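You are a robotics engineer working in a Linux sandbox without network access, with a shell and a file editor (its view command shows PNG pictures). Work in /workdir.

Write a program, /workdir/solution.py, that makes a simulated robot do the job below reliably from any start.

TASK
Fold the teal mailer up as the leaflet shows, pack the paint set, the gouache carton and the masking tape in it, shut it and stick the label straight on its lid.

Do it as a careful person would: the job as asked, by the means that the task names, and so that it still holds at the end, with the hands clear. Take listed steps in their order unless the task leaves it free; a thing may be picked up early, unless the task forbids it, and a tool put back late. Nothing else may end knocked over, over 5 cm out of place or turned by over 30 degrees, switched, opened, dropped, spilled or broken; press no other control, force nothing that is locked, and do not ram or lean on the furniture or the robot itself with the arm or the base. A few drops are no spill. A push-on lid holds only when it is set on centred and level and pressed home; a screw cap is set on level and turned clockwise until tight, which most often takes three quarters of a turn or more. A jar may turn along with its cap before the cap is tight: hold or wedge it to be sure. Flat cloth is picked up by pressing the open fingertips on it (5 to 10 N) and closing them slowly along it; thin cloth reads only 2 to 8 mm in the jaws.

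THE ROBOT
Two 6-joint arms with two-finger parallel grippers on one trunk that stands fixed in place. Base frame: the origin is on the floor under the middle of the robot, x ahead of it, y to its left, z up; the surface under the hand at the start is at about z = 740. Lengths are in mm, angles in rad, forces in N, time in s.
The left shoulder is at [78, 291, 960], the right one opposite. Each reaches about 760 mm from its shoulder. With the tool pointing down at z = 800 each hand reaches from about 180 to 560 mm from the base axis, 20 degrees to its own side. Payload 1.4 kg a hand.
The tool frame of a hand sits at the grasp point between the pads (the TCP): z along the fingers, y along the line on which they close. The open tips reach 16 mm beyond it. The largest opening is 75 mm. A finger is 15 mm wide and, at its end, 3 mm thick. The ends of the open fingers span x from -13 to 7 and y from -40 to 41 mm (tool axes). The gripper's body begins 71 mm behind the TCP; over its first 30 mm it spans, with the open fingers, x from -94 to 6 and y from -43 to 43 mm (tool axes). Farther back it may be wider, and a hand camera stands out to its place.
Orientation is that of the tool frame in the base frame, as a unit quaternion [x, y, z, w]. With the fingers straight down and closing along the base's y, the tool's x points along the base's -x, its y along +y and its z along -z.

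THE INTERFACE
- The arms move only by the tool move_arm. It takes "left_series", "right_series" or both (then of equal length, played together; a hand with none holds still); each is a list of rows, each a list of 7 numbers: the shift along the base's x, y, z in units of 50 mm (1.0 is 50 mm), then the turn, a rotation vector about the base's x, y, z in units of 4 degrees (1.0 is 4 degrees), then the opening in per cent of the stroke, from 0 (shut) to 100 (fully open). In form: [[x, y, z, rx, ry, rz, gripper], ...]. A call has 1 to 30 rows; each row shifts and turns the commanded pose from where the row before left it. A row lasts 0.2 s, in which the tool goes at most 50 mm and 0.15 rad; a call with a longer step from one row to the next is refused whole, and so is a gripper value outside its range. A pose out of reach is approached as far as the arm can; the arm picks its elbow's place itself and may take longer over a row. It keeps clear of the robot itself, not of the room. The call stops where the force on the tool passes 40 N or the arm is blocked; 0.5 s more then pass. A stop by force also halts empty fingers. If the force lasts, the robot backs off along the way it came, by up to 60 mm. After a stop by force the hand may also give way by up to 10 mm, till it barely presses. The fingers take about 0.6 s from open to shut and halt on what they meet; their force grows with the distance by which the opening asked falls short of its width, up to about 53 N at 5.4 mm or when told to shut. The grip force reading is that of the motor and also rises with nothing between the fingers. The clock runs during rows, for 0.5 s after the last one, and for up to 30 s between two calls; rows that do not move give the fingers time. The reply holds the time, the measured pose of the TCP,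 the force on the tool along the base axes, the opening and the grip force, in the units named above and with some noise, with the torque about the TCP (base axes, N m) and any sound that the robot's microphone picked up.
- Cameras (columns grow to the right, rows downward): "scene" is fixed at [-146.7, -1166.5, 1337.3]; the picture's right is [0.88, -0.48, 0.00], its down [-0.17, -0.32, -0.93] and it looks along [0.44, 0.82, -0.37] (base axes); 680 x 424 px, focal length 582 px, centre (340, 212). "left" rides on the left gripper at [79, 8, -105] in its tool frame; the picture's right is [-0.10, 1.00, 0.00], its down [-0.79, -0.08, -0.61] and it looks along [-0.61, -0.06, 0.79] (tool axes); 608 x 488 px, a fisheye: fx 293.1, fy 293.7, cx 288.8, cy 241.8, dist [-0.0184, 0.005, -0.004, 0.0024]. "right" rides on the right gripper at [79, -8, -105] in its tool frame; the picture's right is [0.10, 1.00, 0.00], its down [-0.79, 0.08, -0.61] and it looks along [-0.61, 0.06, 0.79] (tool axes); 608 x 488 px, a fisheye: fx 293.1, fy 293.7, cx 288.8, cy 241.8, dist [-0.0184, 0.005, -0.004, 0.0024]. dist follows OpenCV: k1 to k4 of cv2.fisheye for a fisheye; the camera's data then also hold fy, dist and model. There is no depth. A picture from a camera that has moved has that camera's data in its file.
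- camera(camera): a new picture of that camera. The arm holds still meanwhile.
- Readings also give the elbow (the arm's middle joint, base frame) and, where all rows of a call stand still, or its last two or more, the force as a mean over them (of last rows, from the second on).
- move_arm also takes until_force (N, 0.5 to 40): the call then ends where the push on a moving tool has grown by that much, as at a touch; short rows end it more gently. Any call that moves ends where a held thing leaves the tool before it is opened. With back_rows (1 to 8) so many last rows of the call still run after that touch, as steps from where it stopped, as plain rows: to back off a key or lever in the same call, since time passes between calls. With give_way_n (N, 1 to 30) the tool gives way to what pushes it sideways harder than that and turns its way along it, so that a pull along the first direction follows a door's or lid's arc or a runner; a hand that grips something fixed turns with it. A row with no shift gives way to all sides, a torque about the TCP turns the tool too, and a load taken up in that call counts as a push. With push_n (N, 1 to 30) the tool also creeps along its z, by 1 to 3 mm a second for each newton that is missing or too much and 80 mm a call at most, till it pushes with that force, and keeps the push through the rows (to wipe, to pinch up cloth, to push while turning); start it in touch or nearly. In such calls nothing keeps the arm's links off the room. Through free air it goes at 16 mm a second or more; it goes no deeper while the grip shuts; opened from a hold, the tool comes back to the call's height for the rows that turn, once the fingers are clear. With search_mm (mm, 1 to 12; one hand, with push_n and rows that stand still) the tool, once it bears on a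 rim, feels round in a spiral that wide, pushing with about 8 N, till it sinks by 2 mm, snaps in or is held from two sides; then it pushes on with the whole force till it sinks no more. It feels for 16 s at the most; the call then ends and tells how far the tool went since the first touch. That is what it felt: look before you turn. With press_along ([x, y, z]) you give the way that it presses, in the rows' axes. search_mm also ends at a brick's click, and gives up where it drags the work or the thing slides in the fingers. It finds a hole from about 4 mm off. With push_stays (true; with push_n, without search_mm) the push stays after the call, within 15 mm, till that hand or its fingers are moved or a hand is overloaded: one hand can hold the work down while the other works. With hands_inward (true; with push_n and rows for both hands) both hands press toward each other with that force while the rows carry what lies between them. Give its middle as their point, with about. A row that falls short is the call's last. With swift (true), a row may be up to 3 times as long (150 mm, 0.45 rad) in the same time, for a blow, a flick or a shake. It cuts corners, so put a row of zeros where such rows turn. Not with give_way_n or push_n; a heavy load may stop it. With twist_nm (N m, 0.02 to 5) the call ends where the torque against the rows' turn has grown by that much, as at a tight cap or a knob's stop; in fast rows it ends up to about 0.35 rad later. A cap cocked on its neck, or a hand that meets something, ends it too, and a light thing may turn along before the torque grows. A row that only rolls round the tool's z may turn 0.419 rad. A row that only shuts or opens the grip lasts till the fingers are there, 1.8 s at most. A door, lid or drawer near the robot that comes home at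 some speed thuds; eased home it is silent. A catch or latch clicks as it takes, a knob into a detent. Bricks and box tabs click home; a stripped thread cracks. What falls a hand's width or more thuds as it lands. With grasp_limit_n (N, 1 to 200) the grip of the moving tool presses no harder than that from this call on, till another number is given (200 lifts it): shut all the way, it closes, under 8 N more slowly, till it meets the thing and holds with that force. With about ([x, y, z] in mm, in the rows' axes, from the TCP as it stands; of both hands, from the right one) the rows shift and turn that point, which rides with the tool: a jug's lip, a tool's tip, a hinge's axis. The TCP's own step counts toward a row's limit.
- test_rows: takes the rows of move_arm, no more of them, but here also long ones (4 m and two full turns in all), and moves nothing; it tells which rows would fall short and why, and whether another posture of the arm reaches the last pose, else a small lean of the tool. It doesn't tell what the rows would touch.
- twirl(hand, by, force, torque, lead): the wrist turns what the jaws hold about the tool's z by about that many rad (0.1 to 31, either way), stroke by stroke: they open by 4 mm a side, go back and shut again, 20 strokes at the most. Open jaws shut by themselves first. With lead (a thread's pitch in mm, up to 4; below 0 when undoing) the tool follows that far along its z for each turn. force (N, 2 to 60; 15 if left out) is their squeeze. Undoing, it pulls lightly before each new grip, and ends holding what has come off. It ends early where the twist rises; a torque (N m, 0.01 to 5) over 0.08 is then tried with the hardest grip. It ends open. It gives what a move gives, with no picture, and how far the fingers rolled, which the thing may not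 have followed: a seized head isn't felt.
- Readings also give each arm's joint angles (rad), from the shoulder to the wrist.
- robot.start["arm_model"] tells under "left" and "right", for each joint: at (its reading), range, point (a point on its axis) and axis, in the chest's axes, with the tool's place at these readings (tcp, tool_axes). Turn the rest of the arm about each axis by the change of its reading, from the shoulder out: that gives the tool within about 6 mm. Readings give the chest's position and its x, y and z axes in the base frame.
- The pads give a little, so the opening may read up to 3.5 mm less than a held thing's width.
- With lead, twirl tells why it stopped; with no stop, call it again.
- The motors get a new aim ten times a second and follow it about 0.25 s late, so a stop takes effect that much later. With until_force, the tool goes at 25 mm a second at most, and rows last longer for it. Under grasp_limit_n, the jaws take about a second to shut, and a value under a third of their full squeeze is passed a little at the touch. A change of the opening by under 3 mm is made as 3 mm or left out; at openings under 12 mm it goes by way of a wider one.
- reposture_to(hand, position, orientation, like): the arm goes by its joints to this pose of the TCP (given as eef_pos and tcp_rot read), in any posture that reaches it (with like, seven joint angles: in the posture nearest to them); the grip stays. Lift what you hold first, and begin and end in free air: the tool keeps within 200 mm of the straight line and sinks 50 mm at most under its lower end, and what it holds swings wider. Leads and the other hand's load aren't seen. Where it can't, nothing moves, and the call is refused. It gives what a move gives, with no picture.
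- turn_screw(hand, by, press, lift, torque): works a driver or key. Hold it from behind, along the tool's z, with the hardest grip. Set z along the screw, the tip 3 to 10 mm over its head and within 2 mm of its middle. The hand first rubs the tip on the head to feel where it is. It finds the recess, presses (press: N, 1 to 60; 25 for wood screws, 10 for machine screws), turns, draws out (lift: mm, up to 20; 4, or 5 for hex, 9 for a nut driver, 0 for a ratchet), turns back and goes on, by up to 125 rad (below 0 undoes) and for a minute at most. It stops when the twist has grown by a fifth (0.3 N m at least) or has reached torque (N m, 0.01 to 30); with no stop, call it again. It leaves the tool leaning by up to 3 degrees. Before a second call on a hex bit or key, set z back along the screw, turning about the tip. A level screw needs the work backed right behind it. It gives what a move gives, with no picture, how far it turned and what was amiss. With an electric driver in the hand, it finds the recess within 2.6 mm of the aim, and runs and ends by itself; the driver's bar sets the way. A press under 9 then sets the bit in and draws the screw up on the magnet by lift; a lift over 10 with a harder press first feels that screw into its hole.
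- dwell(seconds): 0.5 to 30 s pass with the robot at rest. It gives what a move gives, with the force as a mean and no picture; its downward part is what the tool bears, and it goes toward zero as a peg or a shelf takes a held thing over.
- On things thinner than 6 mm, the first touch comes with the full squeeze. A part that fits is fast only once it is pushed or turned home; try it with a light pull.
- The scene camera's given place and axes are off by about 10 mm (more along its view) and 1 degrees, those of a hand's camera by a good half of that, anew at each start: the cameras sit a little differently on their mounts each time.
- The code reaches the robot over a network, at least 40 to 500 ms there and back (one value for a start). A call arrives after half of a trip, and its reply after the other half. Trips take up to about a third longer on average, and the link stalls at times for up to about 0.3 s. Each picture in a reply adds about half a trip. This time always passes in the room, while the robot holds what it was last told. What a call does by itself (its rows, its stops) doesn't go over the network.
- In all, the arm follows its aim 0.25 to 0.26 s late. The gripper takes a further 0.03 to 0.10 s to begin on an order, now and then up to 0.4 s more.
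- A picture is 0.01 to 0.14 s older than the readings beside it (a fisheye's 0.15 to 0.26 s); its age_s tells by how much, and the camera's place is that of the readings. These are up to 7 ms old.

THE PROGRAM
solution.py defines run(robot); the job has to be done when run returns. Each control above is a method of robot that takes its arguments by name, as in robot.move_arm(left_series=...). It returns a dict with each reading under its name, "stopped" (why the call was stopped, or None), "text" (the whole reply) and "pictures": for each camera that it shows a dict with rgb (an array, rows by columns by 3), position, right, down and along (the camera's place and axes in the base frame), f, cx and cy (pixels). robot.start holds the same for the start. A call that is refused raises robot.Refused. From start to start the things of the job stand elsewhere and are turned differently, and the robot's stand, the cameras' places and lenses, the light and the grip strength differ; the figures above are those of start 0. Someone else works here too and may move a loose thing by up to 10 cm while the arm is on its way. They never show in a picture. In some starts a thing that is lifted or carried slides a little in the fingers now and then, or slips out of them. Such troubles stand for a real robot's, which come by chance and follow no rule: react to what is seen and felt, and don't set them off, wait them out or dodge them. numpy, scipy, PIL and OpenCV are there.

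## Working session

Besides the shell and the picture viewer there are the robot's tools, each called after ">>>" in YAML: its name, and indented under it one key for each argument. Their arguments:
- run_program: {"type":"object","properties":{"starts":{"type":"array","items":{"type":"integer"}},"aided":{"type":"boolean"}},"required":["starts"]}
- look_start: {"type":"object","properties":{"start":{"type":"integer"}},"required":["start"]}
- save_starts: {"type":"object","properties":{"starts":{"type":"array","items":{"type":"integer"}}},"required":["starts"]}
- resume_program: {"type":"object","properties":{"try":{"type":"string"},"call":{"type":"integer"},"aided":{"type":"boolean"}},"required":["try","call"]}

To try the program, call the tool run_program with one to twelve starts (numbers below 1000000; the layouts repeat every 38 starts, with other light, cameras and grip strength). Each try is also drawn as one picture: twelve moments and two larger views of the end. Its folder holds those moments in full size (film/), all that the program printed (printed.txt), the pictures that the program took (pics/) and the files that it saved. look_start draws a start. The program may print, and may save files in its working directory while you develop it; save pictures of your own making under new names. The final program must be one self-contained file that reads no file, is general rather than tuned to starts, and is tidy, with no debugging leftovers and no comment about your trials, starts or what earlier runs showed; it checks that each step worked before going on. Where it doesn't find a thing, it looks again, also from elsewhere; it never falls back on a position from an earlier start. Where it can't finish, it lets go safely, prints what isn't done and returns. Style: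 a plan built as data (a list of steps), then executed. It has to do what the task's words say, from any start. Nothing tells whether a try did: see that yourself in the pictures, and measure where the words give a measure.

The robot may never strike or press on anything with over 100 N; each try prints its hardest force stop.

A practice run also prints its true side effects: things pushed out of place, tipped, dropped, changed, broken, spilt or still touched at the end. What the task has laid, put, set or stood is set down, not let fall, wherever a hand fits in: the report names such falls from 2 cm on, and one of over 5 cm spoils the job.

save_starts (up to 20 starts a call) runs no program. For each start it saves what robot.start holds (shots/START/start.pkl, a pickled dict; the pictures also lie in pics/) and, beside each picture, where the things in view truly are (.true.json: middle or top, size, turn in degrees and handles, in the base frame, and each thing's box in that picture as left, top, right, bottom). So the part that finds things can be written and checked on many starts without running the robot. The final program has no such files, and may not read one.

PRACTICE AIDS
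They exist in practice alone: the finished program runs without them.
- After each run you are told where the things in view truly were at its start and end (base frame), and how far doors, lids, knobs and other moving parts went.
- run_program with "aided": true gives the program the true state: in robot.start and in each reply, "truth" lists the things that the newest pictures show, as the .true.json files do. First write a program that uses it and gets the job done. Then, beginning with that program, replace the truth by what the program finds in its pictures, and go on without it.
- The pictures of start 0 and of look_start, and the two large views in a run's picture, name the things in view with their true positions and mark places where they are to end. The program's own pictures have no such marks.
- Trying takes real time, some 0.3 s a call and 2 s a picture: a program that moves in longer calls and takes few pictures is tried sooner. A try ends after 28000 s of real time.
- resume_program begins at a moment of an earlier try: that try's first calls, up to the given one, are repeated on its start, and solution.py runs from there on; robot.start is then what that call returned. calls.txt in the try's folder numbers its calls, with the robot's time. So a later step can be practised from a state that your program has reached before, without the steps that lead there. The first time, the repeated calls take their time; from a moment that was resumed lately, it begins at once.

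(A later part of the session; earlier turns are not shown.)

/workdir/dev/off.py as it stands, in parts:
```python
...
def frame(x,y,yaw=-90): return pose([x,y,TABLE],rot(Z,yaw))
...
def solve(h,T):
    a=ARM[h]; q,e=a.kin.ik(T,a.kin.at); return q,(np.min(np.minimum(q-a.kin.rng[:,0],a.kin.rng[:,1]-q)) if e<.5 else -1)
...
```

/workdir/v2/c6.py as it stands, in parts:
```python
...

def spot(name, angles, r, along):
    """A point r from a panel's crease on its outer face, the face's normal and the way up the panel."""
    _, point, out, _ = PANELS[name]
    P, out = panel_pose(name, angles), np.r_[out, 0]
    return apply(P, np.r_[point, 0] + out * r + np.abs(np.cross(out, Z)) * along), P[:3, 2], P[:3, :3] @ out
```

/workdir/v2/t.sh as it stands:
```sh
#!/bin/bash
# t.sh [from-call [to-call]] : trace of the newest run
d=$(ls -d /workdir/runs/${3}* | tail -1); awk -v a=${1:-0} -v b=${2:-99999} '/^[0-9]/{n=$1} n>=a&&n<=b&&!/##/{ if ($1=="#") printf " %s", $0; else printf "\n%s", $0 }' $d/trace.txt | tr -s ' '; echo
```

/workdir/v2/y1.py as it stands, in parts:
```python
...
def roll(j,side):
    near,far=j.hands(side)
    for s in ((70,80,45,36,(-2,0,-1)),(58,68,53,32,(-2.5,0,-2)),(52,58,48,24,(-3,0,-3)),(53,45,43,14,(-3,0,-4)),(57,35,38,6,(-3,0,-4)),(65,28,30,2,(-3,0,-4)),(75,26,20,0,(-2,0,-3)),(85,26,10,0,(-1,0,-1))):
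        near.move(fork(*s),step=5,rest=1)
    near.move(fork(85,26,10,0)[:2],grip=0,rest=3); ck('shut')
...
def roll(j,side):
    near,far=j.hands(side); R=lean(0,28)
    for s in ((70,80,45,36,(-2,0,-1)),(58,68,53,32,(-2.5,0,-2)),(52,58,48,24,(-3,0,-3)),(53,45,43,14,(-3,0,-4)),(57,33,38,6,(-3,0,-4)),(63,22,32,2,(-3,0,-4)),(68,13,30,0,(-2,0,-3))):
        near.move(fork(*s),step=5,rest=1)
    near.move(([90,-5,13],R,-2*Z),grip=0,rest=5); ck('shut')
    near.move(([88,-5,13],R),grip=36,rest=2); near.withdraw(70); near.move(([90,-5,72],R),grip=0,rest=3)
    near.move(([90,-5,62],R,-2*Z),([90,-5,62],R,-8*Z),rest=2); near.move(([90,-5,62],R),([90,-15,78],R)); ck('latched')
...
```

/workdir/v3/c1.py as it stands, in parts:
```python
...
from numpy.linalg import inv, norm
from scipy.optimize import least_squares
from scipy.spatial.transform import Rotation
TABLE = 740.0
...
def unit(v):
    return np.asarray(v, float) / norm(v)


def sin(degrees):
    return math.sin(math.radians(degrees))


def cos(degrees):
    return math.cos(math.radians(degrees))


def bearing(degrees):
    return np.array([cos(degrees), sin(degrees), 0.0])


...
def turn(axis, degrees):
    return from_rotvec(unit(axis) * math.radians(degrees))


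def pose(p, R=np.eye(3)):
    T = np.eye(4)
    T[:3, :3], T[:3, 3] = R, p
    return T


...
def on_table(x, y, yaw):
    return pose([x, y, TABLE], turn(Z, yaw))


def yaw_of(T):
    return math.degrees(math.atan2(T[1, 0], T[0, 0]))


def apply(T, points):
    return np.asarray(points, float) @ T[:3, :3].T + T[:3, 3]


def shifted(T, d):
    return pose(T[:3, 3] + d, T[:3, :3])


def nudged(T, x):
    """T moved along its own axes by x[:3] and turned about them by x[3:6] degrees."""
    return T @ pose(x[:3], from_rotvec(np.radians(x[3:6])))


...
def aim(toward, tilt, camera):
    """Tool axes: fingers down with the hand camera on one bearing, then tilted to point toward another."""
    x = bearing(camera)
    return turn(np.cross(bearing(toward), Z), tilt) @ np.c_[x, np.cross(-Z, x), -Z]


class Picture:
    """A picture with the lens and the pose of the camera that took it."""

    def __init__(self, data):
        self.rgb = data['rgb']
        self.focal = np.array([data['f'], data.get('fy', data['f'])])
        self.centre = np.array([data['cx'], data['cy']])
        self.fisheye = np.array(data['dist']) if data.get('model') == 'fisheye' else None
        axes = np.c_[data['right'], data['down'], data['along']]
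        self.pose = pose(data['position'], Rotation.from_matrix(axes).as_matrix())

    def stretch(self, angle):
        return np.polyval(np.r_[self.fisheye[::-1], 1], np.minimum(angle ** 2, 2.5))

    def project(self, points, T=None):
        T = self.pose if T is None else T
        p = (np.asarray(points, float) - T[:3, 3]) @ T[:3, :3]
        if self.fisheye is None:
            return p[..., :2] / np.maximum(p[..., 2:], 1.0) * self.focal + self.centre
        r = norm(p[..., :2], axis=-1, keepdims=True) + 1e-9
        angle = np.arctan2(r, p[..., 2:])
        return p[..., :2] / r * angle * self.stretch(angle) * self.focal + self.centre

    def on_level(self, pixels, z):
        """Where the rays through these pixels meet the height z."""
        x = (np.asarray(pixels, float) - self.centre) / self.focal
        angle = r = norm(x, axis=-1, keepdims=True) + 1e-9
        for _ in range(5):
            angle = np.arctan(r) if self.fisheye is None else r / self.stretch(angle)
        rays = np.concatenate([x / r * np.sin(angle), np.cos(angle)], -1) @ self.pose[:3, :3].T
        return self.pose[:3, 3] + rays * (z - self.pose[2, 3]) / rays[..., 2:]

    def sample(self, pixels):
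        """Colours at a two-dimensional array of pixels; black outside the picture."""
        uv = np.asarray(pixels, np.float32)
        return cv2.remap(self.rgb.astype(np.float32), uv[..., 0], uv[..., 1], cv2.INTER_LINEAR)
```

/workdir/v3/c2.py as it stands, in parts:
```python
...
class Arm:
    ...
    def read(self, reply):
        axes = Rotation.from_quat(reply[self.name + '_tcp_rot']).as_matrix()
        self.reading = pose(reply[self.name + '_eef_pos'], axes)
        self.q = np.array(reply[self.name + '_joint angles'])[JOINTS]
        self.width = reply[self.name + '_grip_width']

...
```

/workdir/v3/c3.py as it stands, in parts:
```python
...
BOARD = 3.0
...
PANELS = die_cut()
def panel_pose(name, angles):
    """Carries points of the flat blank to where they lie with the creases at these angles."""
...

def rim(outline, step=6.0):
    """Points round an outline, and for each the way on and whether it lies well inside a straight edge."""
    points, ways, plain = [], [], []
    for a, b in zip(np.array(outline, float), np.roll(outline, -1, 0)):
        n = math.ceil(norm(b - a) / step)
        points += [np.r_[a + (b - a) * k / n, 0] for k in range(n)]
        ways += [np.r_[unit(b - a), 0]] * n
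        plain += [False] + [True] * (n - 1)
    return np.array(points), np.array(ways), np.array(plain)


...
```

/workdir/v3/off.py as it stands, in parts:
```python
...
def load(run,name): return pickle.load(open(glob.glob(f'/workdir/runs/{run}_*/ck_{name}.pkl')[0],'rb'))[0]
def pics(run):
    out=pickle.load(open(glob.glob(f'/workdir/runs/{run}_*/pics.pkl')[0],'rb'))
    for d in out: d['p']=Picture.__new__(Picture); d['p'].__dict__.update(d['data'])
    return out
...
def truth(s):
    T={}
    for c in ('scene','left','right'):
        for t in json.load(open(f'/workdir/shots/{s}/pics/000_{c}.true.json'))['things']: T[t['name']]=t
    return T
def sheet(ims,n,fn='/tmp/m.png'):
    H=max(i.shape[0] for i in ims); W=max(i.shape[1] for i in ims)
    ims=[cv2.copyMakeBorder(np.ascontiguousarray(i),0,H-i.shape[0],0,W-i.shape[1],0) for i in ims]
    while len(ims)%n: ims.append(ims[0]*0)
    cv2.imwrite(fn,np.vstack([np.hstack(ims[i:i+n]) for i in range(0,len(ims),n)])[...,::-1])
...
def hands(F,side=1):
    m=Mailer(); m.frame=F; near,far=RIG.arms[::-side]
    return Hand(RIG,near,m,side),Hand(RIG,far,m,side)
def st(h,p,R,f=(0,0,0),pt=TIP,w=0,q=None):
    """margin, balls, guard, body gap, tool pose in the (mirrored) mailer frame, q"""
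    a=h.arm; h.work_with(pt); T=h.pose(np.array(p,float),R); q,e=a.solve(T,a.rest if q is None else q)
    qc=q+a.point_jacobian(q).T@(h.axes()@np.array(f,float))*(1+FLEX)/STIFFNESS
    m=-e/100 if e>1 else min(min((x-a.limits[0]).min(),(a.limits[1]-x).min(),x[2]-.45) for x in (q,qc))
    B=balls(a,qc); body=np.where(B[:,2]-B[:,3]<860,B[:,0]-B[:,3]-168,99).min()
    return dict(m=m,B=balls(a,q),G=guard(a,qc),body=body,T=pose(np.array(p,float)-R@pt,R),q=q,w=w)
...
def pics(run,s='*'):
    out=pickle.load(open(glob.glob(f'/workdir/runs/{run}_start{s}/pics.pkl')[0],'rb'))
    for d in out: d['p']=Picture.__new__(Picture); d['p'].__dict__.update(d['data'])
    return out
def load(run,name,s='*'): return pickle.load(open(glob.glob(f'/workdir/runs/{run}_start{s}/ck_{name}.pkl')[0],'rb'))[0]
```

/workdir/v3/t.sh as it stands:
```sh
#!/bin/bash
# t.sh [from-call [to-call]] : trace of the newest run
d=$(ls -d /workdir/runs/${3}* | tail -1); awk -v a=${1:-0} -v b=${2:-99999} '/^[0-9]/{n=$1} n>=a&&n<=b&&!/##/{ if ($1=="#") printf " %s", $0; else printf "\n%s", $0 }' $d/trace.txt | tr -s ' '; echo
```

View /tmp/m.png

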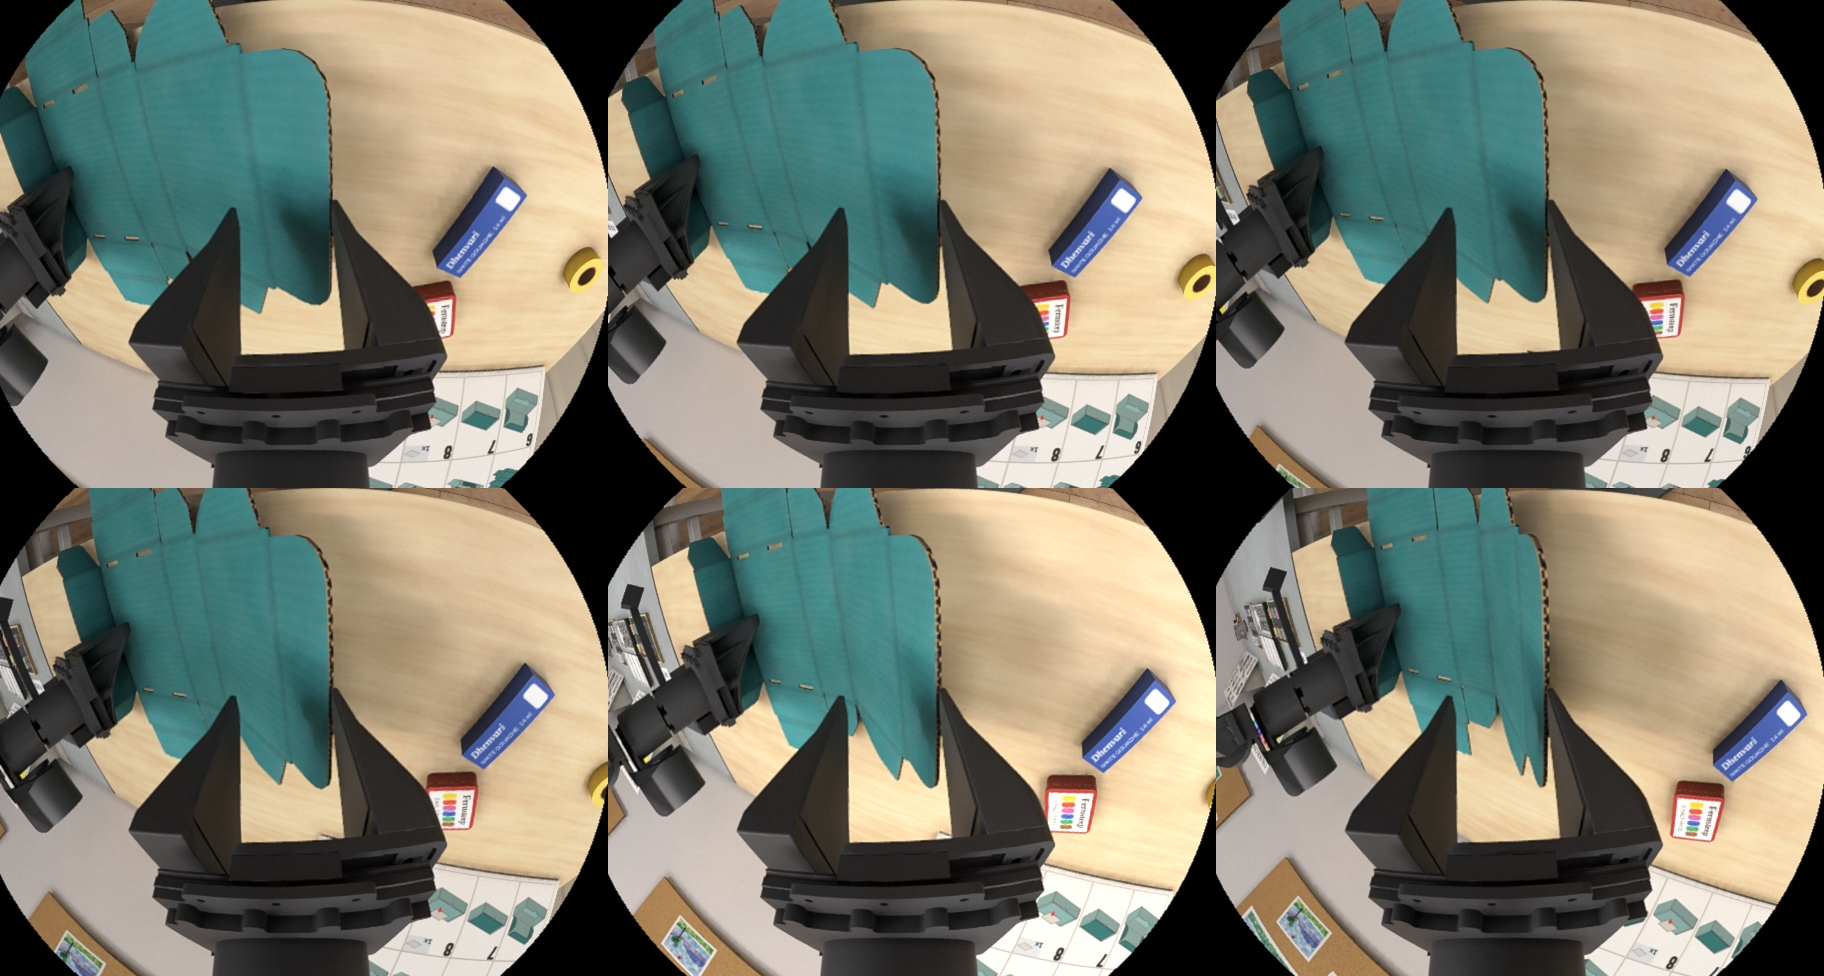

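```bash
cd /workdir/v3; nproc; python3 - <<'E'
s=open('c1.py').read()
a=s.index('    def on_level(self'); b=s.index('    def sample(self')
s=s[:a]+'''    def rays(self, pixels, T=None):
        x = (np.asarray(pixels, float) - self.centre) / self.focal
        angle = r = norm(x, axis=-1, keepdims=True) + 1e-9
        for _ in range(5):
            angle = r / self.stretch(angle)
        return np.concatenate([x / r * np.sin(angle), np.cos(angle)], -1) @ (self.pose if T is None else T)[:3, :3].T

    def on_level(self, pixels, z):
        """Where the rays through these pixels meet the height z."""
        rays = self.rays(pixels)
        return self.pose[:3, 3] + rays * (z - self.pose[2, 3]) / rays[..., 2:]

'''+s[b:]
s=s.replace("""np.array(data['dist']) if data.get('model') == 'fisheye' else None""","np.array(data['dist'])")
s=s.replace("""        if self.fisheye is None:
            return p[..., :2] / np.maximum(p[..., 2:], 1.0) * self.focal + self.centre
""","").replace("data.get('fy', data['f'])","data['fy']").replace('"""A picture with the lens and the pose of the camera that took it."""','"""A hand camera\'s picture, with its fisheye lens and its pose."""')
s=s.replace("from scipy.optimize","from scipy import ndimage\nfrom scipy.optimize")
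open('c1.py','w').write(s)
s=open('c3.py').read()
a=s.index('def rim(outline')
s=s[:a]+'''def spot(name, angles, r, along):
    """A point r from a panel's crease on its outer face, the face's normal and the way up the panel."""
    _, point, out, _ = PANELS[name]
    P, out = panel_pose(name, angles), np.r_[out, 0]
    return apply(P, np.r_[point, 0] + out * r + np.abs(np.cross(out, Z)) * along), P[:3, 2], P[:3, :3] @ out


def hangs_on(name, crease):
    return name == crease or name is not None and hangs_on(PANELS[name][0], crease)


def flat_map():
    """The number of the panel at each half millimetre of the flat blank, and -1 beside it."""
    cells = np.full((1200, 1200), -1, np.int16)
    for k, panel in enumerate(PANELS.values()):
        cv2.fillPoly(cells, [np.int32(np.round(np.array(panel[3]) * 2 + 600))], k)
    return cells


FLAT = flat_map()


def panel_at(points):
    return FLAT[tuple(np.clip(points[..., k] * 2 + 600.5, 0, 1199).astype(int) for k in (1, 0))]


def rim(step=5.0):
    """Points round all panels of the flat blank; for each the way along the edge, the way out and the panel's number."""
    found = []
    for k, panel in enumerate(PANELS.values()):
        corners = np.c_[panel[3], np.zeros(len(panel[3]))]
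        sense = np.sign(np.cross(corners, np.roll(corners, -1, 0))[:, 2].sum())
        for a, b in zip(corners, np.roll(corners, -1, 0)):
            way, n = unit(b - a), math.ceil(norm(b - a) / step)
            found += [(a + (b - a) * t, way, np.cross(way, Z) * sense, k) for t in np.arange(1, n) / n]
    return [np.array(column) for column in zip(*found)]


RIM, RIM_WAY, RIM_OUT, RIM_PANEL = rim()
RIM_CUT = panel_at(RIM + RIM_OUT * 1.2) < 0


def panel_poses(angles):
    return np.array([panel_pose(name, angles) for name in PANELS])


def carried(poses, points):
    return np.einsum('nij,nj->ni', poses[:, :3, :3], points) + poses[:, :3, 3]


# ---------------------------------------------------------------- seeing the mailer

def is_teal(rgb):
    r, g, b = np.moveaxis(np.asarray(rgb, np.float32), -1, 0)
    return ((g - r) / (g + r + 20) > 0.14) & (g > 0.76 * b)


def teal_votes(rgb):
    """1 for the mailer's teal, 0 for what is as dark as the robot, and -1 for all else."""
    return np.where(is_teal(rgb), 1.0, -1.0 * (rgb[..., 0] > 85))


def sight_lines(poses, eye, rays):
    """How far each ray goes till it meets each panel; infinite where it misses."""
    back = inv(poses)
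    eyes, rays = back[:, :3, :3] @ eye + back[:, :3, 3], np.einsum('kij,nj->kni', back[:, :3, :3], rays)
    t = (BOARD * (eyes[:, 2:] > BOARD / 2) - eyes[:, 2:]) / (rays[..., 2] + 1e-9)
    hit = panel_at(eyes[:, None] + rays * t[..., None]) == np.arange(len(poses))[:, None]
    return np.where(hit & (t > 0), t, np.inf)


def teal_borders(picture, T, angles):
    """The rim points at which teal should end, seen from T in the mailer's frame: panels, flat points, pixels, normals."""
    poses, eye = panel_poses(angles), T[:3, 3]
    P = poses[RIM_PANEL]
    upper = ((eye - carried(P, RIM)) * P[:, :3, 2]).sum(1, keepdims=True) > BOARD / 2
    near, far = RIM + Z * BOARD * upper, RIM + Z * BOARD * ~upper
    uv, *others = (picture.project(carried(P, p), T) for p in (near, near + RIM_WAY, near + RIM_OUT, far))
    along, out, edge = np.array(others) - uv
    normals = along[:, ::-1] * [1, -1] / (norm(along, axis=1, keepdims=True) + 1e-9)
    normals *= np.sign((out * normals).sum(1, keepdims=True))
    inside, *outside = (sight_lines(poses, eye, picture.rays(uv + k * normals, T)) for k in (-2.5, 1.5, 4))
    own = inside[RIM_PANEL, np.arange(len(RIM))]
    shown = np.isfinite(own) & (np.minimum(inside, outside[0]).min(0) > np.minimum(own, norm(carried(P, near) - eye, axis=1)) - 3)
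    alone = np.isinf(outside).all((0, 1)) | RIM_CUT & ((edge * normals).sum(1) > 1.3)
    keep = shown & alone & (norm(along, axis=1) > 0.2)
    return RIM_PANEL[keep], near[keep], uv[keep], normals[keep]


def find_edges(picture, pixels, normals, reach):
    """How far along each normal teal ends, whether it does, and whether the robot leaves that place in view."""
    t = np.arange(-reach - 4, reach + 4.01, 0.5)
    rgb = picture.sample(np.r_[pixels[:, None] + t[:, None] * normals[:, None], np.zeros((1, len(t), 2))])[:-1]
    green, tint = rgb[..., 1], rgb[..., 1] - rgb[..., 0]
    k, rows = np.arange(8, len(t) - 8), np.arange(len(pixels))[:, None]
    fall = tint[:, k - 2] + tint[:, k - 1] - tint[:, k + 1] - tint[:, k + 2]
    fall *= is_teal(rgb)[:, k - 5] & (tint[:, k + 3] < 0.6 * tint[:, k - 5]) & (green[:, k + 8] > 0.6 * green[:, k - 5])
    fall *= 1 - 0.5 * np.abs(t[k]) / reach
    window = fall.argmax(1)[:, None] + 8 + np.arange(-4, 5)
    slope = np.maximum(tint[rows, window - 1] - tint[rows, window + 1], 0) ** 2 + 1e-6
    clear = (teal_votes(rgb[:, len(t) // 2 + np.array([-8, 8])]) != 0).all(1)
    return (slope * t[window]).sum(1) / slope.sum(1), fall.max(1) > 12, clear


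def agreement(picture, T, angles, reach, crease='base'):
    """How many border points of the panels that hang on a crease find their edge, and how many are in view."""
    panels, _, pixels, normals = teal_borders(picture, T, angles)
    chosen = np.array([hangs_on(name, crease) for name in PANELS])[panels]
    offsets, good, clear = find_edges(picture, pixels[chosen], normals[chosen], reach)
    return (good * np.maximum(1 - (offsets / (reach + 1)) ** 2, 0)).sum(), (good | clear).sum()


def fit_borders(picture, frame, angles, free=(), slack=(1.0, 0.3), reaches=(16, 10, 6, 3, 2)):
    """Fits the mailer's frame and its free creases to a picture whose camera may be off by slack (mm, degrees).

    Gives the frame, the angles and the camera's pose in that frame.
    """
    spread = np.r_[30, 30, 8, np.repeat(slack, 3), [15] * len(free)]
    x = np.zeros(len(spread))

    def state(x):
        F = nudged(frame, [x[0], x[1], 0, 0, 0, x[2]])
        return F, {**angles, **{name: angles.get(name, 0) + d for name, d in zip(free, x[9:])}}, inv(F) @ nudged(picture.pose, x[3:9])

    for reach in reaches:
        _, bent, T = state(x)
        panels, points, pixels, normals = teal_borders(picture, T, bent)
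        offsets, good, _ = find_edges(picture, pixels, normals, reach)
        if good.sum() < 12:
            break

        def misfit(x):
            _, bent, T = state(x)
            return (((picture.project(carried(panel_poses(bent)[panels], points), T) - pixels) * normals).sum(1) - offsets)[good]

        errors = misfit(x)
        J = np.array([(misfit(x + 0.05 * e) - errors) / 0.05 for e in np.eye(len(x))]).T
        for _ in range(6):
            scale = max(0.5, 1.5 * np.median(np.abs(errors)))
            W = J.T / (1 + (errors / (2 * scale)) ** 2) / 4
            step = -np.linalg.solve(W @ J + np.diag(spread ** -2.0), W @ errors + x / spread ** 2)
            x, errors = x + step, errors + J @ step
    return state(x)


def find_blank(picture):
    """The flat blank's frame as one picture suggests it, by matching its shape to a view from above."""
    cell = 6.0
    xs, ys = np.arange(-100, 950, cell), np.arange(-650, 650, cell)
    grid = np.stack([*np.meshgrid(xs, ys), np.full((len(ys), len(xs)), TABLE)], -1)
    votes, best = np.float32(teal_votes(picture.sample(picture.project(grid)))), (0, np.eye(4))
    patch = np.stack([*np.meshgrid(*[np.arange(-50, 51) * cell] * 2), np.zeros((101, 101))], -1)
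    for yaw in range(0, 360, 4):
        shape = np.float32(panel_at(patch @ turn(Z, yaw)) >= 0)
        shape = 2 * shape - cv2.dilate(shape, np.ones((13, 13)))
        _, score, _, (i, j) = cv2.minMaxLoc(cv2.filter2D(votes, -1, shape, borderType=cv2.BORDER_CONSTANT))
        best = max(best, (score, on_table(xs[i], ys[j], yaw)), key=lambda b: b[0])
    return best[1]


def find_folded(picture, frame, angles):
    """The frame near a former one at which a partly folded mailer covers the most teal."""
    points = carried(panel_poses(angles)[RIM_PANEL], RIM - RIM_OUT * 5)[::5]
    shifts = np.stack([*np.mgrid[-130:131:10, -130:131:10], np.zeros((27, 27))], -1).reshape(-1, 3)
    best = (-np.inf, frame)
    for yaw in range(-42, 43, 6):
        F = nudged(frame, [0, 0, 0, 0, 0, yaw])
        scores = teal_votes(picture.sample(picture.project(apply(F, points) + shifts[:, None]))).sum(1)
        best = max(best, (scores.max(), shifted(F, shifts[scores.argmax()])), key=lambda b: b[0])
    return best[1]
'''
open('c3.py','w').write(s)
E
cat > /tmp/t5.py <<'E'
exec(open('/workdir/v3/off.py').read())
def draw(p,T,A,z=1):
    im=cv2.resize(p.rgb,None,fx=z,fy=z); _,_,uv,n=teal_borders(p,T,A); o,g,c=find_edges(p,uv,n,2)
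    for a,gg,cc in zip(uv,g,c): cv2.circle(im,tuple(((a+.5)*z-.5).round().astype(int).tolist()),1,(0,255,0) if gg else (255,0,0) if cc else (255,255,0),-1)
    return im
ims=[]
for s in (33,10,4,0,25,27,35,16):
    P=pics('126',s); j=load('126','seen',s); T=truth(s)['teal mailer']; F0=j.gauge@on_table(*T['centre'][:2],T['yaw']); o=[]; t=time.time()
    for d in P[-9:]:
        p=d['p']; F,A,C=fit_borders(p,find_blank(p),{}); D=inv(F0)@F; o.append('%.0f,%.0f,%.1f(%d/%d)'%(D[0,3],D[1,3],yaw_of(D),*agreement(p,C,A,1.5)))
    print(s,*o,round(time.time()-t,1))
for d in pics('082')[3::2]:
    p=d['p']; t=time.time(); F,A,C=fit_borders(p,d['frame'],d['A'],('back','lid','flap')); print(time.time()-t,d['A'],A,agreement(p,C,A,1.5)); ims.append(draw(p,C,A))
sheet(ims,3)
E
sed -i 's/RIMS\[name\]/RIM/' dbg.py; python3 /tmp/t5.py
```

```text
2
33 -0,1,-0.1(165/185) -1,0,-0.1(115/124) 0,1,0.1(174/194) -1,2,-0.1(145/147) -0,1,-0.1(129/132) -0,2,-0.4(280/283) -1,-1,0.1(134/135) -0,0,-0.0(123/155) 2,0,0.1(236/249) 2.9
10 -2,-1,-0.3(183/186) -1,2,-0.1(157/162) 1,-0,0.2(149/165) -0,-2,-0.2(212/214) 2,-1,0.1(234/239) -0,2,-0.2(243/250) -1,-2,0.0(219/221) -1,-4,0.0(193/196) -2,-1,0.1(206/210) 2.7
4 0,1,-0.1(205/225) 1,0,0.1(144/165) -0,-2,-0.1(164/168) -0,0,-0.0(159/162) 1,0,-0.0(166/168) 1,-0,-0.1(273/275) 1,1,0.2(159/162) 3,2,0.0(159/162) 1,1,0.3(252/254) 2.9
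0 2,1,-0.1(198/206) 0,-0,-0.0(133/150) -1,-1,-0.1(197/207) -2,0,-0.2(276/287) -1,1,-0.1(194/205) -0,0,-0.2(208/212) -1,1,-0.1(230/232) -0,0,0.1(281/284) -1,-1,0.2(243/246) 2.9
25 -1,-1,-0.1(193/211) -0,0,-0.2(153/165) -1,1,0.1(177/186) 2,4,-0.1(178/183) -0,5,-0.3(131/133) -0,2,-0.4(226/243) -0,-1,-0.1(176/179) 2,1,0.1(216/227) 2,1,0.1(262/268) 2.8
27 1,0,-0.0(175/180) -3,-0,0.3(108/119) -1,-0,0.1(197/218) -1,-1,0.0(281/284) -0,0,-0.1(171/179) 2,-3,-0.2(244/255) 1,1,0.0(232/235) 0,0,-0.1(278/281) 1,-0,0.1(241/243) 2.8
35 -1,0,-0.1(167/177) -1,-0,-0.3(129/141) 0,1,-0.1(163/181) 2,-4,-0.0(207/212) 3,-3,-0.1(135/140) 0,1,-0.2(184/193) -1,-0,0.0(199/201) 1,1,-0.1(226/228) 1,3,0.0(240/255) 2.8
16 1,1,-0.1(215/224) -1,0,-0.1(139/144) -0,1,-0.1(220/238) -2,-0,-0.0(276/279) -1,-0,0.1(231/233) -1,-1,-0.2(169/172) -0,0,-0.0(254/257) -1,-2,0.0(281/284) -1,-2,0.2(237/240) 2.8
0.1105809211730957 {('inner', -1): 0.0, ('top', -1): 0.1, ('outer', -1): -0.0, ('front ear', -1): -41.7, ('back ear', -1): 0.1, ('front ear', 1): -41.7, ('wing', -1): 0.3, 'front': 87.4, 'back': 12.2, ('outer', 1): 0.1, 'lid': 19.1, ('back ear', 1): 0.1, ('top', 1): 0.2, ('wing', 1): 0.1, ('inner', 1): 0.0, 'flap': 5.7} {('inner', -1): 0.0, ('top', -1): 0.1, ('outer', -1): -0.0, ('front ear', -1): -41.7, ('back ear', -1): 0.1, ('front ear', 1): -41.7, ('wing', -1): 0.3, 'front': 87.4, 'back': np.float64(12.80860823609062), ('outer', 1): 0.1, 'lid': np.float64(18.48729775352998), ('back ear', 1): 0.1, ('top', 1): 0.2, ('wing', 1): 0.1, ('inner', 1): 0.0, 'flap': np.float64(4.971301715219849)} (np.float64(171.938453146923), np.int64(188))
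0.09991741180419922 {('inner', -1): 0.0, ('top', -1): 0.1, ('outer', -1): -0.0, ('front ear', -1): -41.7, ('back ear', -1): 0.1, ('front ear', 1): -41.7, ('wing', -1): 0.3, 'front': 87.4, 'back': 3.6, ('outer', 1): 0.1, 'lid': 39.9, ('back ear', 1): 0.1, ('top', 1): 0.2, ('wing', 1): 0.1, ('inner', 1): 0.0, 'flap': 5.7} {('inner', -1): 0.0, ('top', -1): 0.1, ('outer', -1): -0.0, ('front ear', -1): -41.7, ('back ear', -1): 0.1, ('front ear', 1): -41.7, ('wing', -1): 0.3, 'front': 87.4, 'back': np.float64(3.740070769804304), ('outer', 1): 0.1, 'lid': np.float64(39.69244882070757), ('back ear', 1): 0.1, ('top', 1): 0.2, ('wing', 1): 0.1, ('inner', 1): 0.0, 'flap': np.float64(5.421520513839438)} (np.float64(173.64388057791092), np.int64(201))
0.12476634979248047 {('inner', -1): 0.0, ('top', -1): 0.1, ('outer', -1): -0.0, ('front ear', -1): -41.7, ('back ear', -1): 0.1, ('front ear', 1): -41.7, ('wing', -1): 0.3, 'front': 87.4, 'back': 10.0, ('outer', 1): 0.1, 'lid': 63.5, ('back ear', 1): 0.1, ('top', 1): 0.2, ('wing', 1): 0.1, ('inner', 1): 0.0, 'flap': 5.7} {('inner', -1): 0.0, ('top', -1): 0.1, ('outer', -1): -0.0, ('front ear', -1): -41.7, ('back ear', -1): 0.1, ('front ear', 1): -41.7, ('wing', -1): 0.3, 'front': 87.4, 'back': np.float64(10.204289210900795), ('outer', 1): 0.1, 'lid': np.float64(62.903649219137804), ('back ear', 1): 0.1, ('top', 1): 0.2, ('wing', 1): 0.1, ('inner', 1): 0.0, 'flap': np.float64(6.773967812573349)} (np.float64(177.53706439486314), np.int64(191))
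```

```bash
cd /workdir/v3; cat > /tmp/t6.py <<'E'
exec(open('/workdir/v3/off.py').read())
def LR(az,pitch,roll):
    z=bearing(90+az)*cos(pitch)-Z*sin(pitch); x=roll*unit(np.cross(z,Z)); return np.c_[x,np.cross(z,x),z]
def tabgrip(bend,az=28,x=12,d=9,z=75,roll=-1):
    return np.array([x,-11,z])-d*LR(0,bend,1)[:,2],turn(X,-bend)@LR(az,0,roll)
def sc(h,bend,az,x,roll):
    b=LR(0,bend,1)[:,2]; p,R=tabgrip(bend,az,x,12,75,roll); o=[]
    for pp,tw in ((p-b*40,9),(p,9),(p,17),(p+Z*60,0)):
        s=st(h,pp,turn(b,roll*tw)@R); o.append((s['m'],s['body']))
    m,body=np.min(o,0); return '%4.0f%s'%(max(m*100,-99),'b' if body<0 else ' ')
V=[(28,35,26,-1),(28,20,26,-1),(40,35,26,-1),(40,20,26,-1),(28,-35,-26,1),(40,-35,-26,1),(40,-20,-26,1),(28,35,26,1),(28,-35,-26,-1)]
print(V)
for s in range(38):
    T=truth(s)['label']; h=hands(on_table(*T['centre'][:2],T['yaw']))[0]
    print('%2d %4.0f %4.0f %4.0f'%(s,*T['centre'][:2],T['yaw']),*[sc(h,*v) for v in V])
for c in ((380,20),(420,20),(420,-40)):
    h=hands(shifted(on_table(*c,-90),-17*Z))[0]; print(c,*[sc(h,*v) for v in V])
E
python3 /tmp/t6.py
```

```text
[(28, 35, 26, -1), (28, 20, 26, -1), (40, 35, 26, -1), (40, 20, 26, -1), (28, -35, -26, 1), (40, -35, -26, 1), (40, -20, -26, 1), (28, 35, 26, 1), (28, -35, -26, -1)]
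 0  513 -452  -80   36    47    23    64    38    34    27   -54    -3 
 1  580 -297 -111   45    40    44    37    37    19    70    13   -29 
 2  456 -281  -65   36    48    52    65    19    35    24   -49   -24 
 3  401 -458 -108   40    43    53    60    41    58    36   -10b  -12 
 4  452 -267 -125    1     1    14     8    -3     0    59   -22   -95 
 5  484 -357  -74   36    49    52    65    28    44    34   -47   -17 
 6  486 -448  -98   41    65    54    76    56    70    56    -8    -2 
 7  330 -360  -68   19    44    26    62   -50   -21   -30   -99b  -73b
 8  319 -498  -65  -47    -5   -36     7   -43b  -36   -60   -99b    5b
 9  312 -317 -113    0b  -38b   12b  -13    43    54    56   -99b  -98b
10  358 -238 -122  -59   -43   -29   -19    -3     6    49   -39b  -99 
11  473 -305  -85   43    52    55    70    54    65    50     2    -3 
12  447 -337  -80   36    54    52    69    27    44    28   -31   -21 
13  300 -432  -77    4    46b   13    52   -62   -34   -34   -99b  -56b
14  545 -421  -80   36    52    30    67    42    40    34   -39     5 
15  428 -431  -77   26    42    25    61     4    19    16   -78   -26 
16  517 -345  -63   18    44     9    62    31    28    20   -67    -8 
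17  433 -482 -120   55    35    64    53    45    57    67     0     8 
18  382 -344  -63   19    42    25    61   -38    -8   -10   -97   -53 
19  376 -400 -100   36    35    52    50    29    45    22   -23b  -24 
20  342 -421  -70   -2    46     7    51   -58   -27   -18   -99b  -39b
21  374 -454 -112   39    31    53    47    41    57    33    -8b  -10 
22  424 -365 -128    2   -16    18    10    38    42    62   -33   -69 
23  358 -337  -67   31    42    36    61   -35    -6   -17   -93b  -72 
24  439 -332  -77   36    50    52    67    20    37    22   -40   -25 
25  446 -528  -53  -89   -43   -85   -39   -21   -48   -72   -99    39 
26  578 -307  -95   65    62    71    66    53    61    82    30    20 
27  328 -534  -81  -24    27   -17    32   -31    -7   -21   -99b  -18b
28  403 -427 -127   18     0    35    19    36    52    66   -31   -40 
29  481 -413  -95   41    65    54    77    53    71    52    -7    -4 
30  515 -353  -97   55    56    63    75    54    62    76    21    23 
31  473 -345  -82   37    58    52    71    38    55    39   -23   -13 
32  451 -386  -73   38    44    35    62    11    26    20   -68   -25 
33  456 -259 -112   12     3    27    20    37    41    63   -25   -64 
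34  534 -320 -115   46    36    45    37    36    52    68    -3   -38 
35  551 -470  -56  -90   -41   -77   -45     8    -8   -27   -99    28 
36  498 -370  -68   30    44    21    62    26    32    24   -65   -13 
37  345 -411 -123   16b  -16b   31    10    36    52    53   -68b  -42 
(380, 20)   18     8     9    -4   -26   -26    37    -8b  -99b
(420, 20)   22    14    13     4   -23   -26    42    -3   -88 
(420, -40)   23    20    24    15     6     3    61   -17   -78 
```

```bash
cd /workdir/v3; cat > /tmp/t7.py <<'E'
exec(open('/workdir/v3/off.py').read())
for s in range(38):
    o=[]
    for n in ('paint set','gouache carton','masking tape'):
        T=truth(s)[n]
        def best(tilts,rolls):
            return max((min(st(h,[0,0,z],turn(X,r)@aim(0,t,180))['m'] for z in (7,50)),t,r) for y in range(0,360,45 if 'tape' in n else 180) for h in [hands(on_table(*T['centre'][:2],T['yaw']+y))[1]] for t in tilts for r in rolls)
        b=best((12,20,28),(0,))
        if b[0]<.12:
            c=best((0,12,28,40),(0,)); d=best((0,12,28,40),(-10,10)); o.append('%s %s %.0f: %.2f | %.2f t%d | %.2f t%d r%d'%(n[:5],T['centre'][:2],T['yaw'],b[0],*c[:2],*d))
    if o: print(s,*o,sep='\n   ')
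E
python3 /tmp/t7.py
```

```text
6
   paint [593.0, 133.0] 83: -0.20 | -0.17 t40 | 0.41 t40 r10
13
   paint [575.0, 148.0] 70: -0.08 | -0.08 t12 | 0.55 t12 r-10
```

```bash
cd /workdir/v3; cat > /tmp/t6.py <<'E'
exec(open('/workdir/v3/off.py').read())
def LR(az,pitch,roll):
    z=bearing(90+az)*cos(pitch)-Z*sin(pitch); x=roll*unit(np.cross(z,Z)); return np.c_[x,np.cross(z,x),z]
def tabgrip(bend,az=28,x=12,d=9,z=75,roll=-1):
    return np.array([x,-11,z])-d*LR(0,bend,1)[:,2],turn(X,-bend)@LR(az,0,roll)
def sc(h,bend,az,roll,box=False):
    x=-26*roll; b=LR(0,bend,1)[:,2]; p,R=tabgrip(bend,az,x,12,75,roll); o=[]
    for pp,tw in ((p-b*25,9),(p,9),(p,15),(p+Z*40,0)) if not box else ((p+Z*30,0),(p-Z*8,0),(p-Z*4-R[:,2]*35,0)):
        s=st(h,pp,turn(b,roll*tw)@R); o.append((s['m'],s['body']))
    m,body=np.min(o,0); return '%3.0f%s'%(max(m*100,-99),'b' if body<0 else ' ')
V=[(b,a,-1) for b in (30,42) for a in (-20,-10,0,10,20,35,50)]+[(b,a,1) for b in (30,42) for a in (-35,-20,-5)]
print(' '*18,*['%d,%d'%v[:2] for v in V])
for s in (25,35,8,27,20,10,4,22,9,28,33,37):
    T=truth(s)['label']; h=hands(on_table(*T['centre'][:2],T['yaw']))[0]
    print('%2d %4.0f %4.0f %4.0f'%(s,*T['centre'][:2],T['yaw']),*[sc(h,*v)+' ' for v in V])
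for c in ((385,20,-90),(385,-30,-90),(420,-30,-90),(385,20,-75),(385,-30,-75),(420,-60,-75),(385,-30,-60),(385,20,-105)):
    h=hands(shifted(on_table(*c),-17*Z))[0]; print('   %4d %4d %4d'%c,*[sc(h,*v,True)+' ' for v in V])
E
python3 /tmp/t6.py
```

```text
                   30,-20 30,-10 30,0 30,10 30,20 30,35 30,50 42,-20 42,-10 42,0 42,10 42,20 42,35 42,50 30,-35 30,-20 30,-5 42,-35 42,-20 42,-5
25  446 -528  -53  48    46    45    -8   -39   -85   -99    69    68    47    -4   -35   -81   -99   -26   -52   -80   -51   -75   -99  
35  551 -470  -56  71    60    53    14   -39   -88   -99    89    80    60   -22   -43   -78   -99     6   -10   -36   -12   -30   -54  
 8  319 -498  -65  44b   44b   49b   35b    3   -40   -81    66b   66b   69    45    15   -29   -73   -45   -74b  -82b  -40   -62   -91  
27  328 -534  -81  49b   52b   49b   48b   34   -18   -63    56    74    71    68    38   -11   -57   -23   -15b  -42b   -1   -22   -51  
20  342 -421  -70  23b   42b   49    48    49     5   -37    29    49    71    68    57    14   -30   -51   -40   -33   -22   -13   -30  
10  358 -238 -122 -83   -64   -66   -32   -44   -53   -31b  -86   -64   -43   -22   -15   -23   -16     4    49    49    13    56    70  
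 4  452 -267 -125 -57   -37   -16     3     6     7     8   -65   -45   -25    -7     7    19    25     2    45    54     5    64    74  
22  424 -365 -128 -24    -3     2    -5    -3     9    27   -28    -7    10    16    16    24    36    41    46    61    47    65    74  
 9  312 -317 -113 -46   -90b  -60   -55   -35b    1b   29b  -19   -20   -26   -22    -9    14b   39b   45    45    18b   60    57    28  
28  403 -427 -127   7    -2    -7    -1     7    25    40     8    19    16    19    25    40    46    38    53    37    54    69    53  
33  456 -259 -112 -20     1    13     9    10    19    36   -25    -5    11    22    26    34    45    40    47    64    45    65    83  
37  345 -411 -123 -27   -42   -41   -28b   -7b   20b   29b    1    -4    -3     4    14    35    41    38    43    13    54    55    28  
    385   20  -90 -76b  -56b  -35   -15     3b   -4   -11   -87   -67   -46   -27    -8     8    13   -31    42b   51   -31    37    72  
    385  -30  -90 -67b  -46   -24    -2     8b  -11   -11   -75   -53   -32   -11     5    18    21    -9    45b   53    -6    62    73  
    420  -30  -90 -54   -33   -12     6    18     0     1   -62   -41   -21     0    11    21    26    -7    45    56    -7    64    76  
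    385   20  -75 -30    -9     9    21    20    15    22   -37   -16     4    16    25    33    39    31b   47b   64b   25    65    82  
    385  -30  -75 -19     2    17    12    10    15    29   -24    -2    14    27    27    37    54    38b   48b   67b   52    66    83  
    420  -60  -75   2    19    19    18    23    33    45    -2    15    28    33    37    51    50    38    52    61    54    69    76  
    385  -30  -60  23    17    16    21    31    53    33    23    34    33    37    46    67    42    40b   60b   41b   55    75    57  
    385   20 -105 -99b  -98b  -79b  -59b  -39b  -11b  -24   -99   -99   -96   -76   -57   -32   -14   -74   -25    48   -71   -21    53  
```

```bash
cd /workdir/v3; python3 - <<'E'
s=open('/tmp/t6.py').read()
s=s[:s.index('V=[')]+'''
V=[(b,a,-1) for b in (50,58) for a in (20,35,45,55)]
print(' '*18,*['%d,%d'%v[:2] for v in V])
for s in (10,4,22,9,28,33,37):
    T=truth(s)['label']; h=hands(on_table(*T['centre'][:2],T['yaw']))[0]
    print('%2d %4.0f %4.0f %4.0f'%(s,*T['centre'][:2],T['yaw']),*[sc(h,*v)+' ' for v in V])
V=[(b,a,-1) for b in (25,35) for a in (0,10,20,35,45,55)]
print(' '*18,*['%d,%d'%v[:2] for v in V])
for c in ((385,20,-90),(385,0,-80),(400,-10,-80),(400,-30,-80),(385,0,-72),(400,-20,-72),(385,-40,-72)):
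    h=hands(shifted(on_table(*c),-17*Z))[0]; print('   %4d %4d %4d'%c,*[sc(h,*v,True)+' ' for v in V])
'''
open('/tmp/t6b.py','w').write(s)
E
python3 /tmp/t6b.py; cd ../v2; ./t.sh 419 430 124 | cut -c1-220
```

```text
                   50,20 50,35 50,45 50,55 58,20 58,35 58,45 58,55
10  358 -238 -122  -3    -6    -6     1    -2     7     6     8  
 4  452 -267 -125   4    16    22    25     3    14    19    22  
22  424 -365 -128  30    35    40    49    32    45    51    53  
 9  312 -317 -113   7    23    37    44b   20    33    44    51  
28  403 -427 -127  40    52    59    43    55    64    63    47  
33  456 -259 -112  30    41    48    55    29    41    48    55  
37  345 -411 -123  28    45    54    43b   43    56    60    49  
                   25,0 25,10 25,20 25,35 25,45 25,55 35,0 35,10 35,20 35,35 35,45 35,55
    385   20  -90 -28b   -7b    6b  -17   -22   -20   -41   -21    -1    13     2    -2  
    385    0  -80   5b    6b   -8   -12    -7     0    -3    12    22    25    24    26  
    400  -10  -80  11b    5    -6    -7    -2     7     4    17    25    30    31    34  
    400  -30  -80  14b   -2    -9    -7     0     9     8    21    20    29    32    38  
    385    0  -72  14b   -1    -5     1    12    23    17    25    26    38    45    47  
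    400  -20  -72   9    -2    -3    10    21    34    24    25    28    42    55    42  
    385  -40  -72  -2b   -9    -8     4    18    34    18    16    20    35    49    38  

419 R 367,9,101 e-0,1,1 w44 | 
420 R 366,46,81 e0,2,1 w44 | 
421 R 366,44,82 e0,-0,1 w0 | # 9 [0.05, 0.05, 0.18] [ 26.2 -21.9 82. ] # lab [-1. 0.1 83. ] 0 t 0 [75. 90.] fd 777.0 0
422 R 366,48,94 e0,4,13 f0,0,3 w0 | # lab [-0.6 5.1 88. ] -1 t 14 [ 75. 101.] fd 777.0 0
423 R 367,44,140 e2,-0,-0 w0 | # lab [ 0.9 -1.1 125. ] -1 t 35 [103. 146.] fd 777.0 0
424 R 26,-16,116 e-0,1,1 w0 | # lab [ 4. 4. 100.] -2 t 32 [ 80. 121.] fd 777.0 0
425 L -128,11,102 e2,1,2 w75 | 
428 R 25,-16,95 e-1,1,-2 w0 | # lab [ 3. 3. 79.] -1 t 35 [ 57. 101.] fd 777.0 0
429 R 25,-15,87 e-1,1,-2 w0 | fl=90 # lab [ 3. 6. 75.] -3 t 29 [58. 93.] fd 777.0 0
430 R 26,-16,83 e-0,1,-2 w0 !li | li=78 fl=99 # lab [ 3. 7. 75.] -4 t 20 [61. 89.] fd 777.0 0
```

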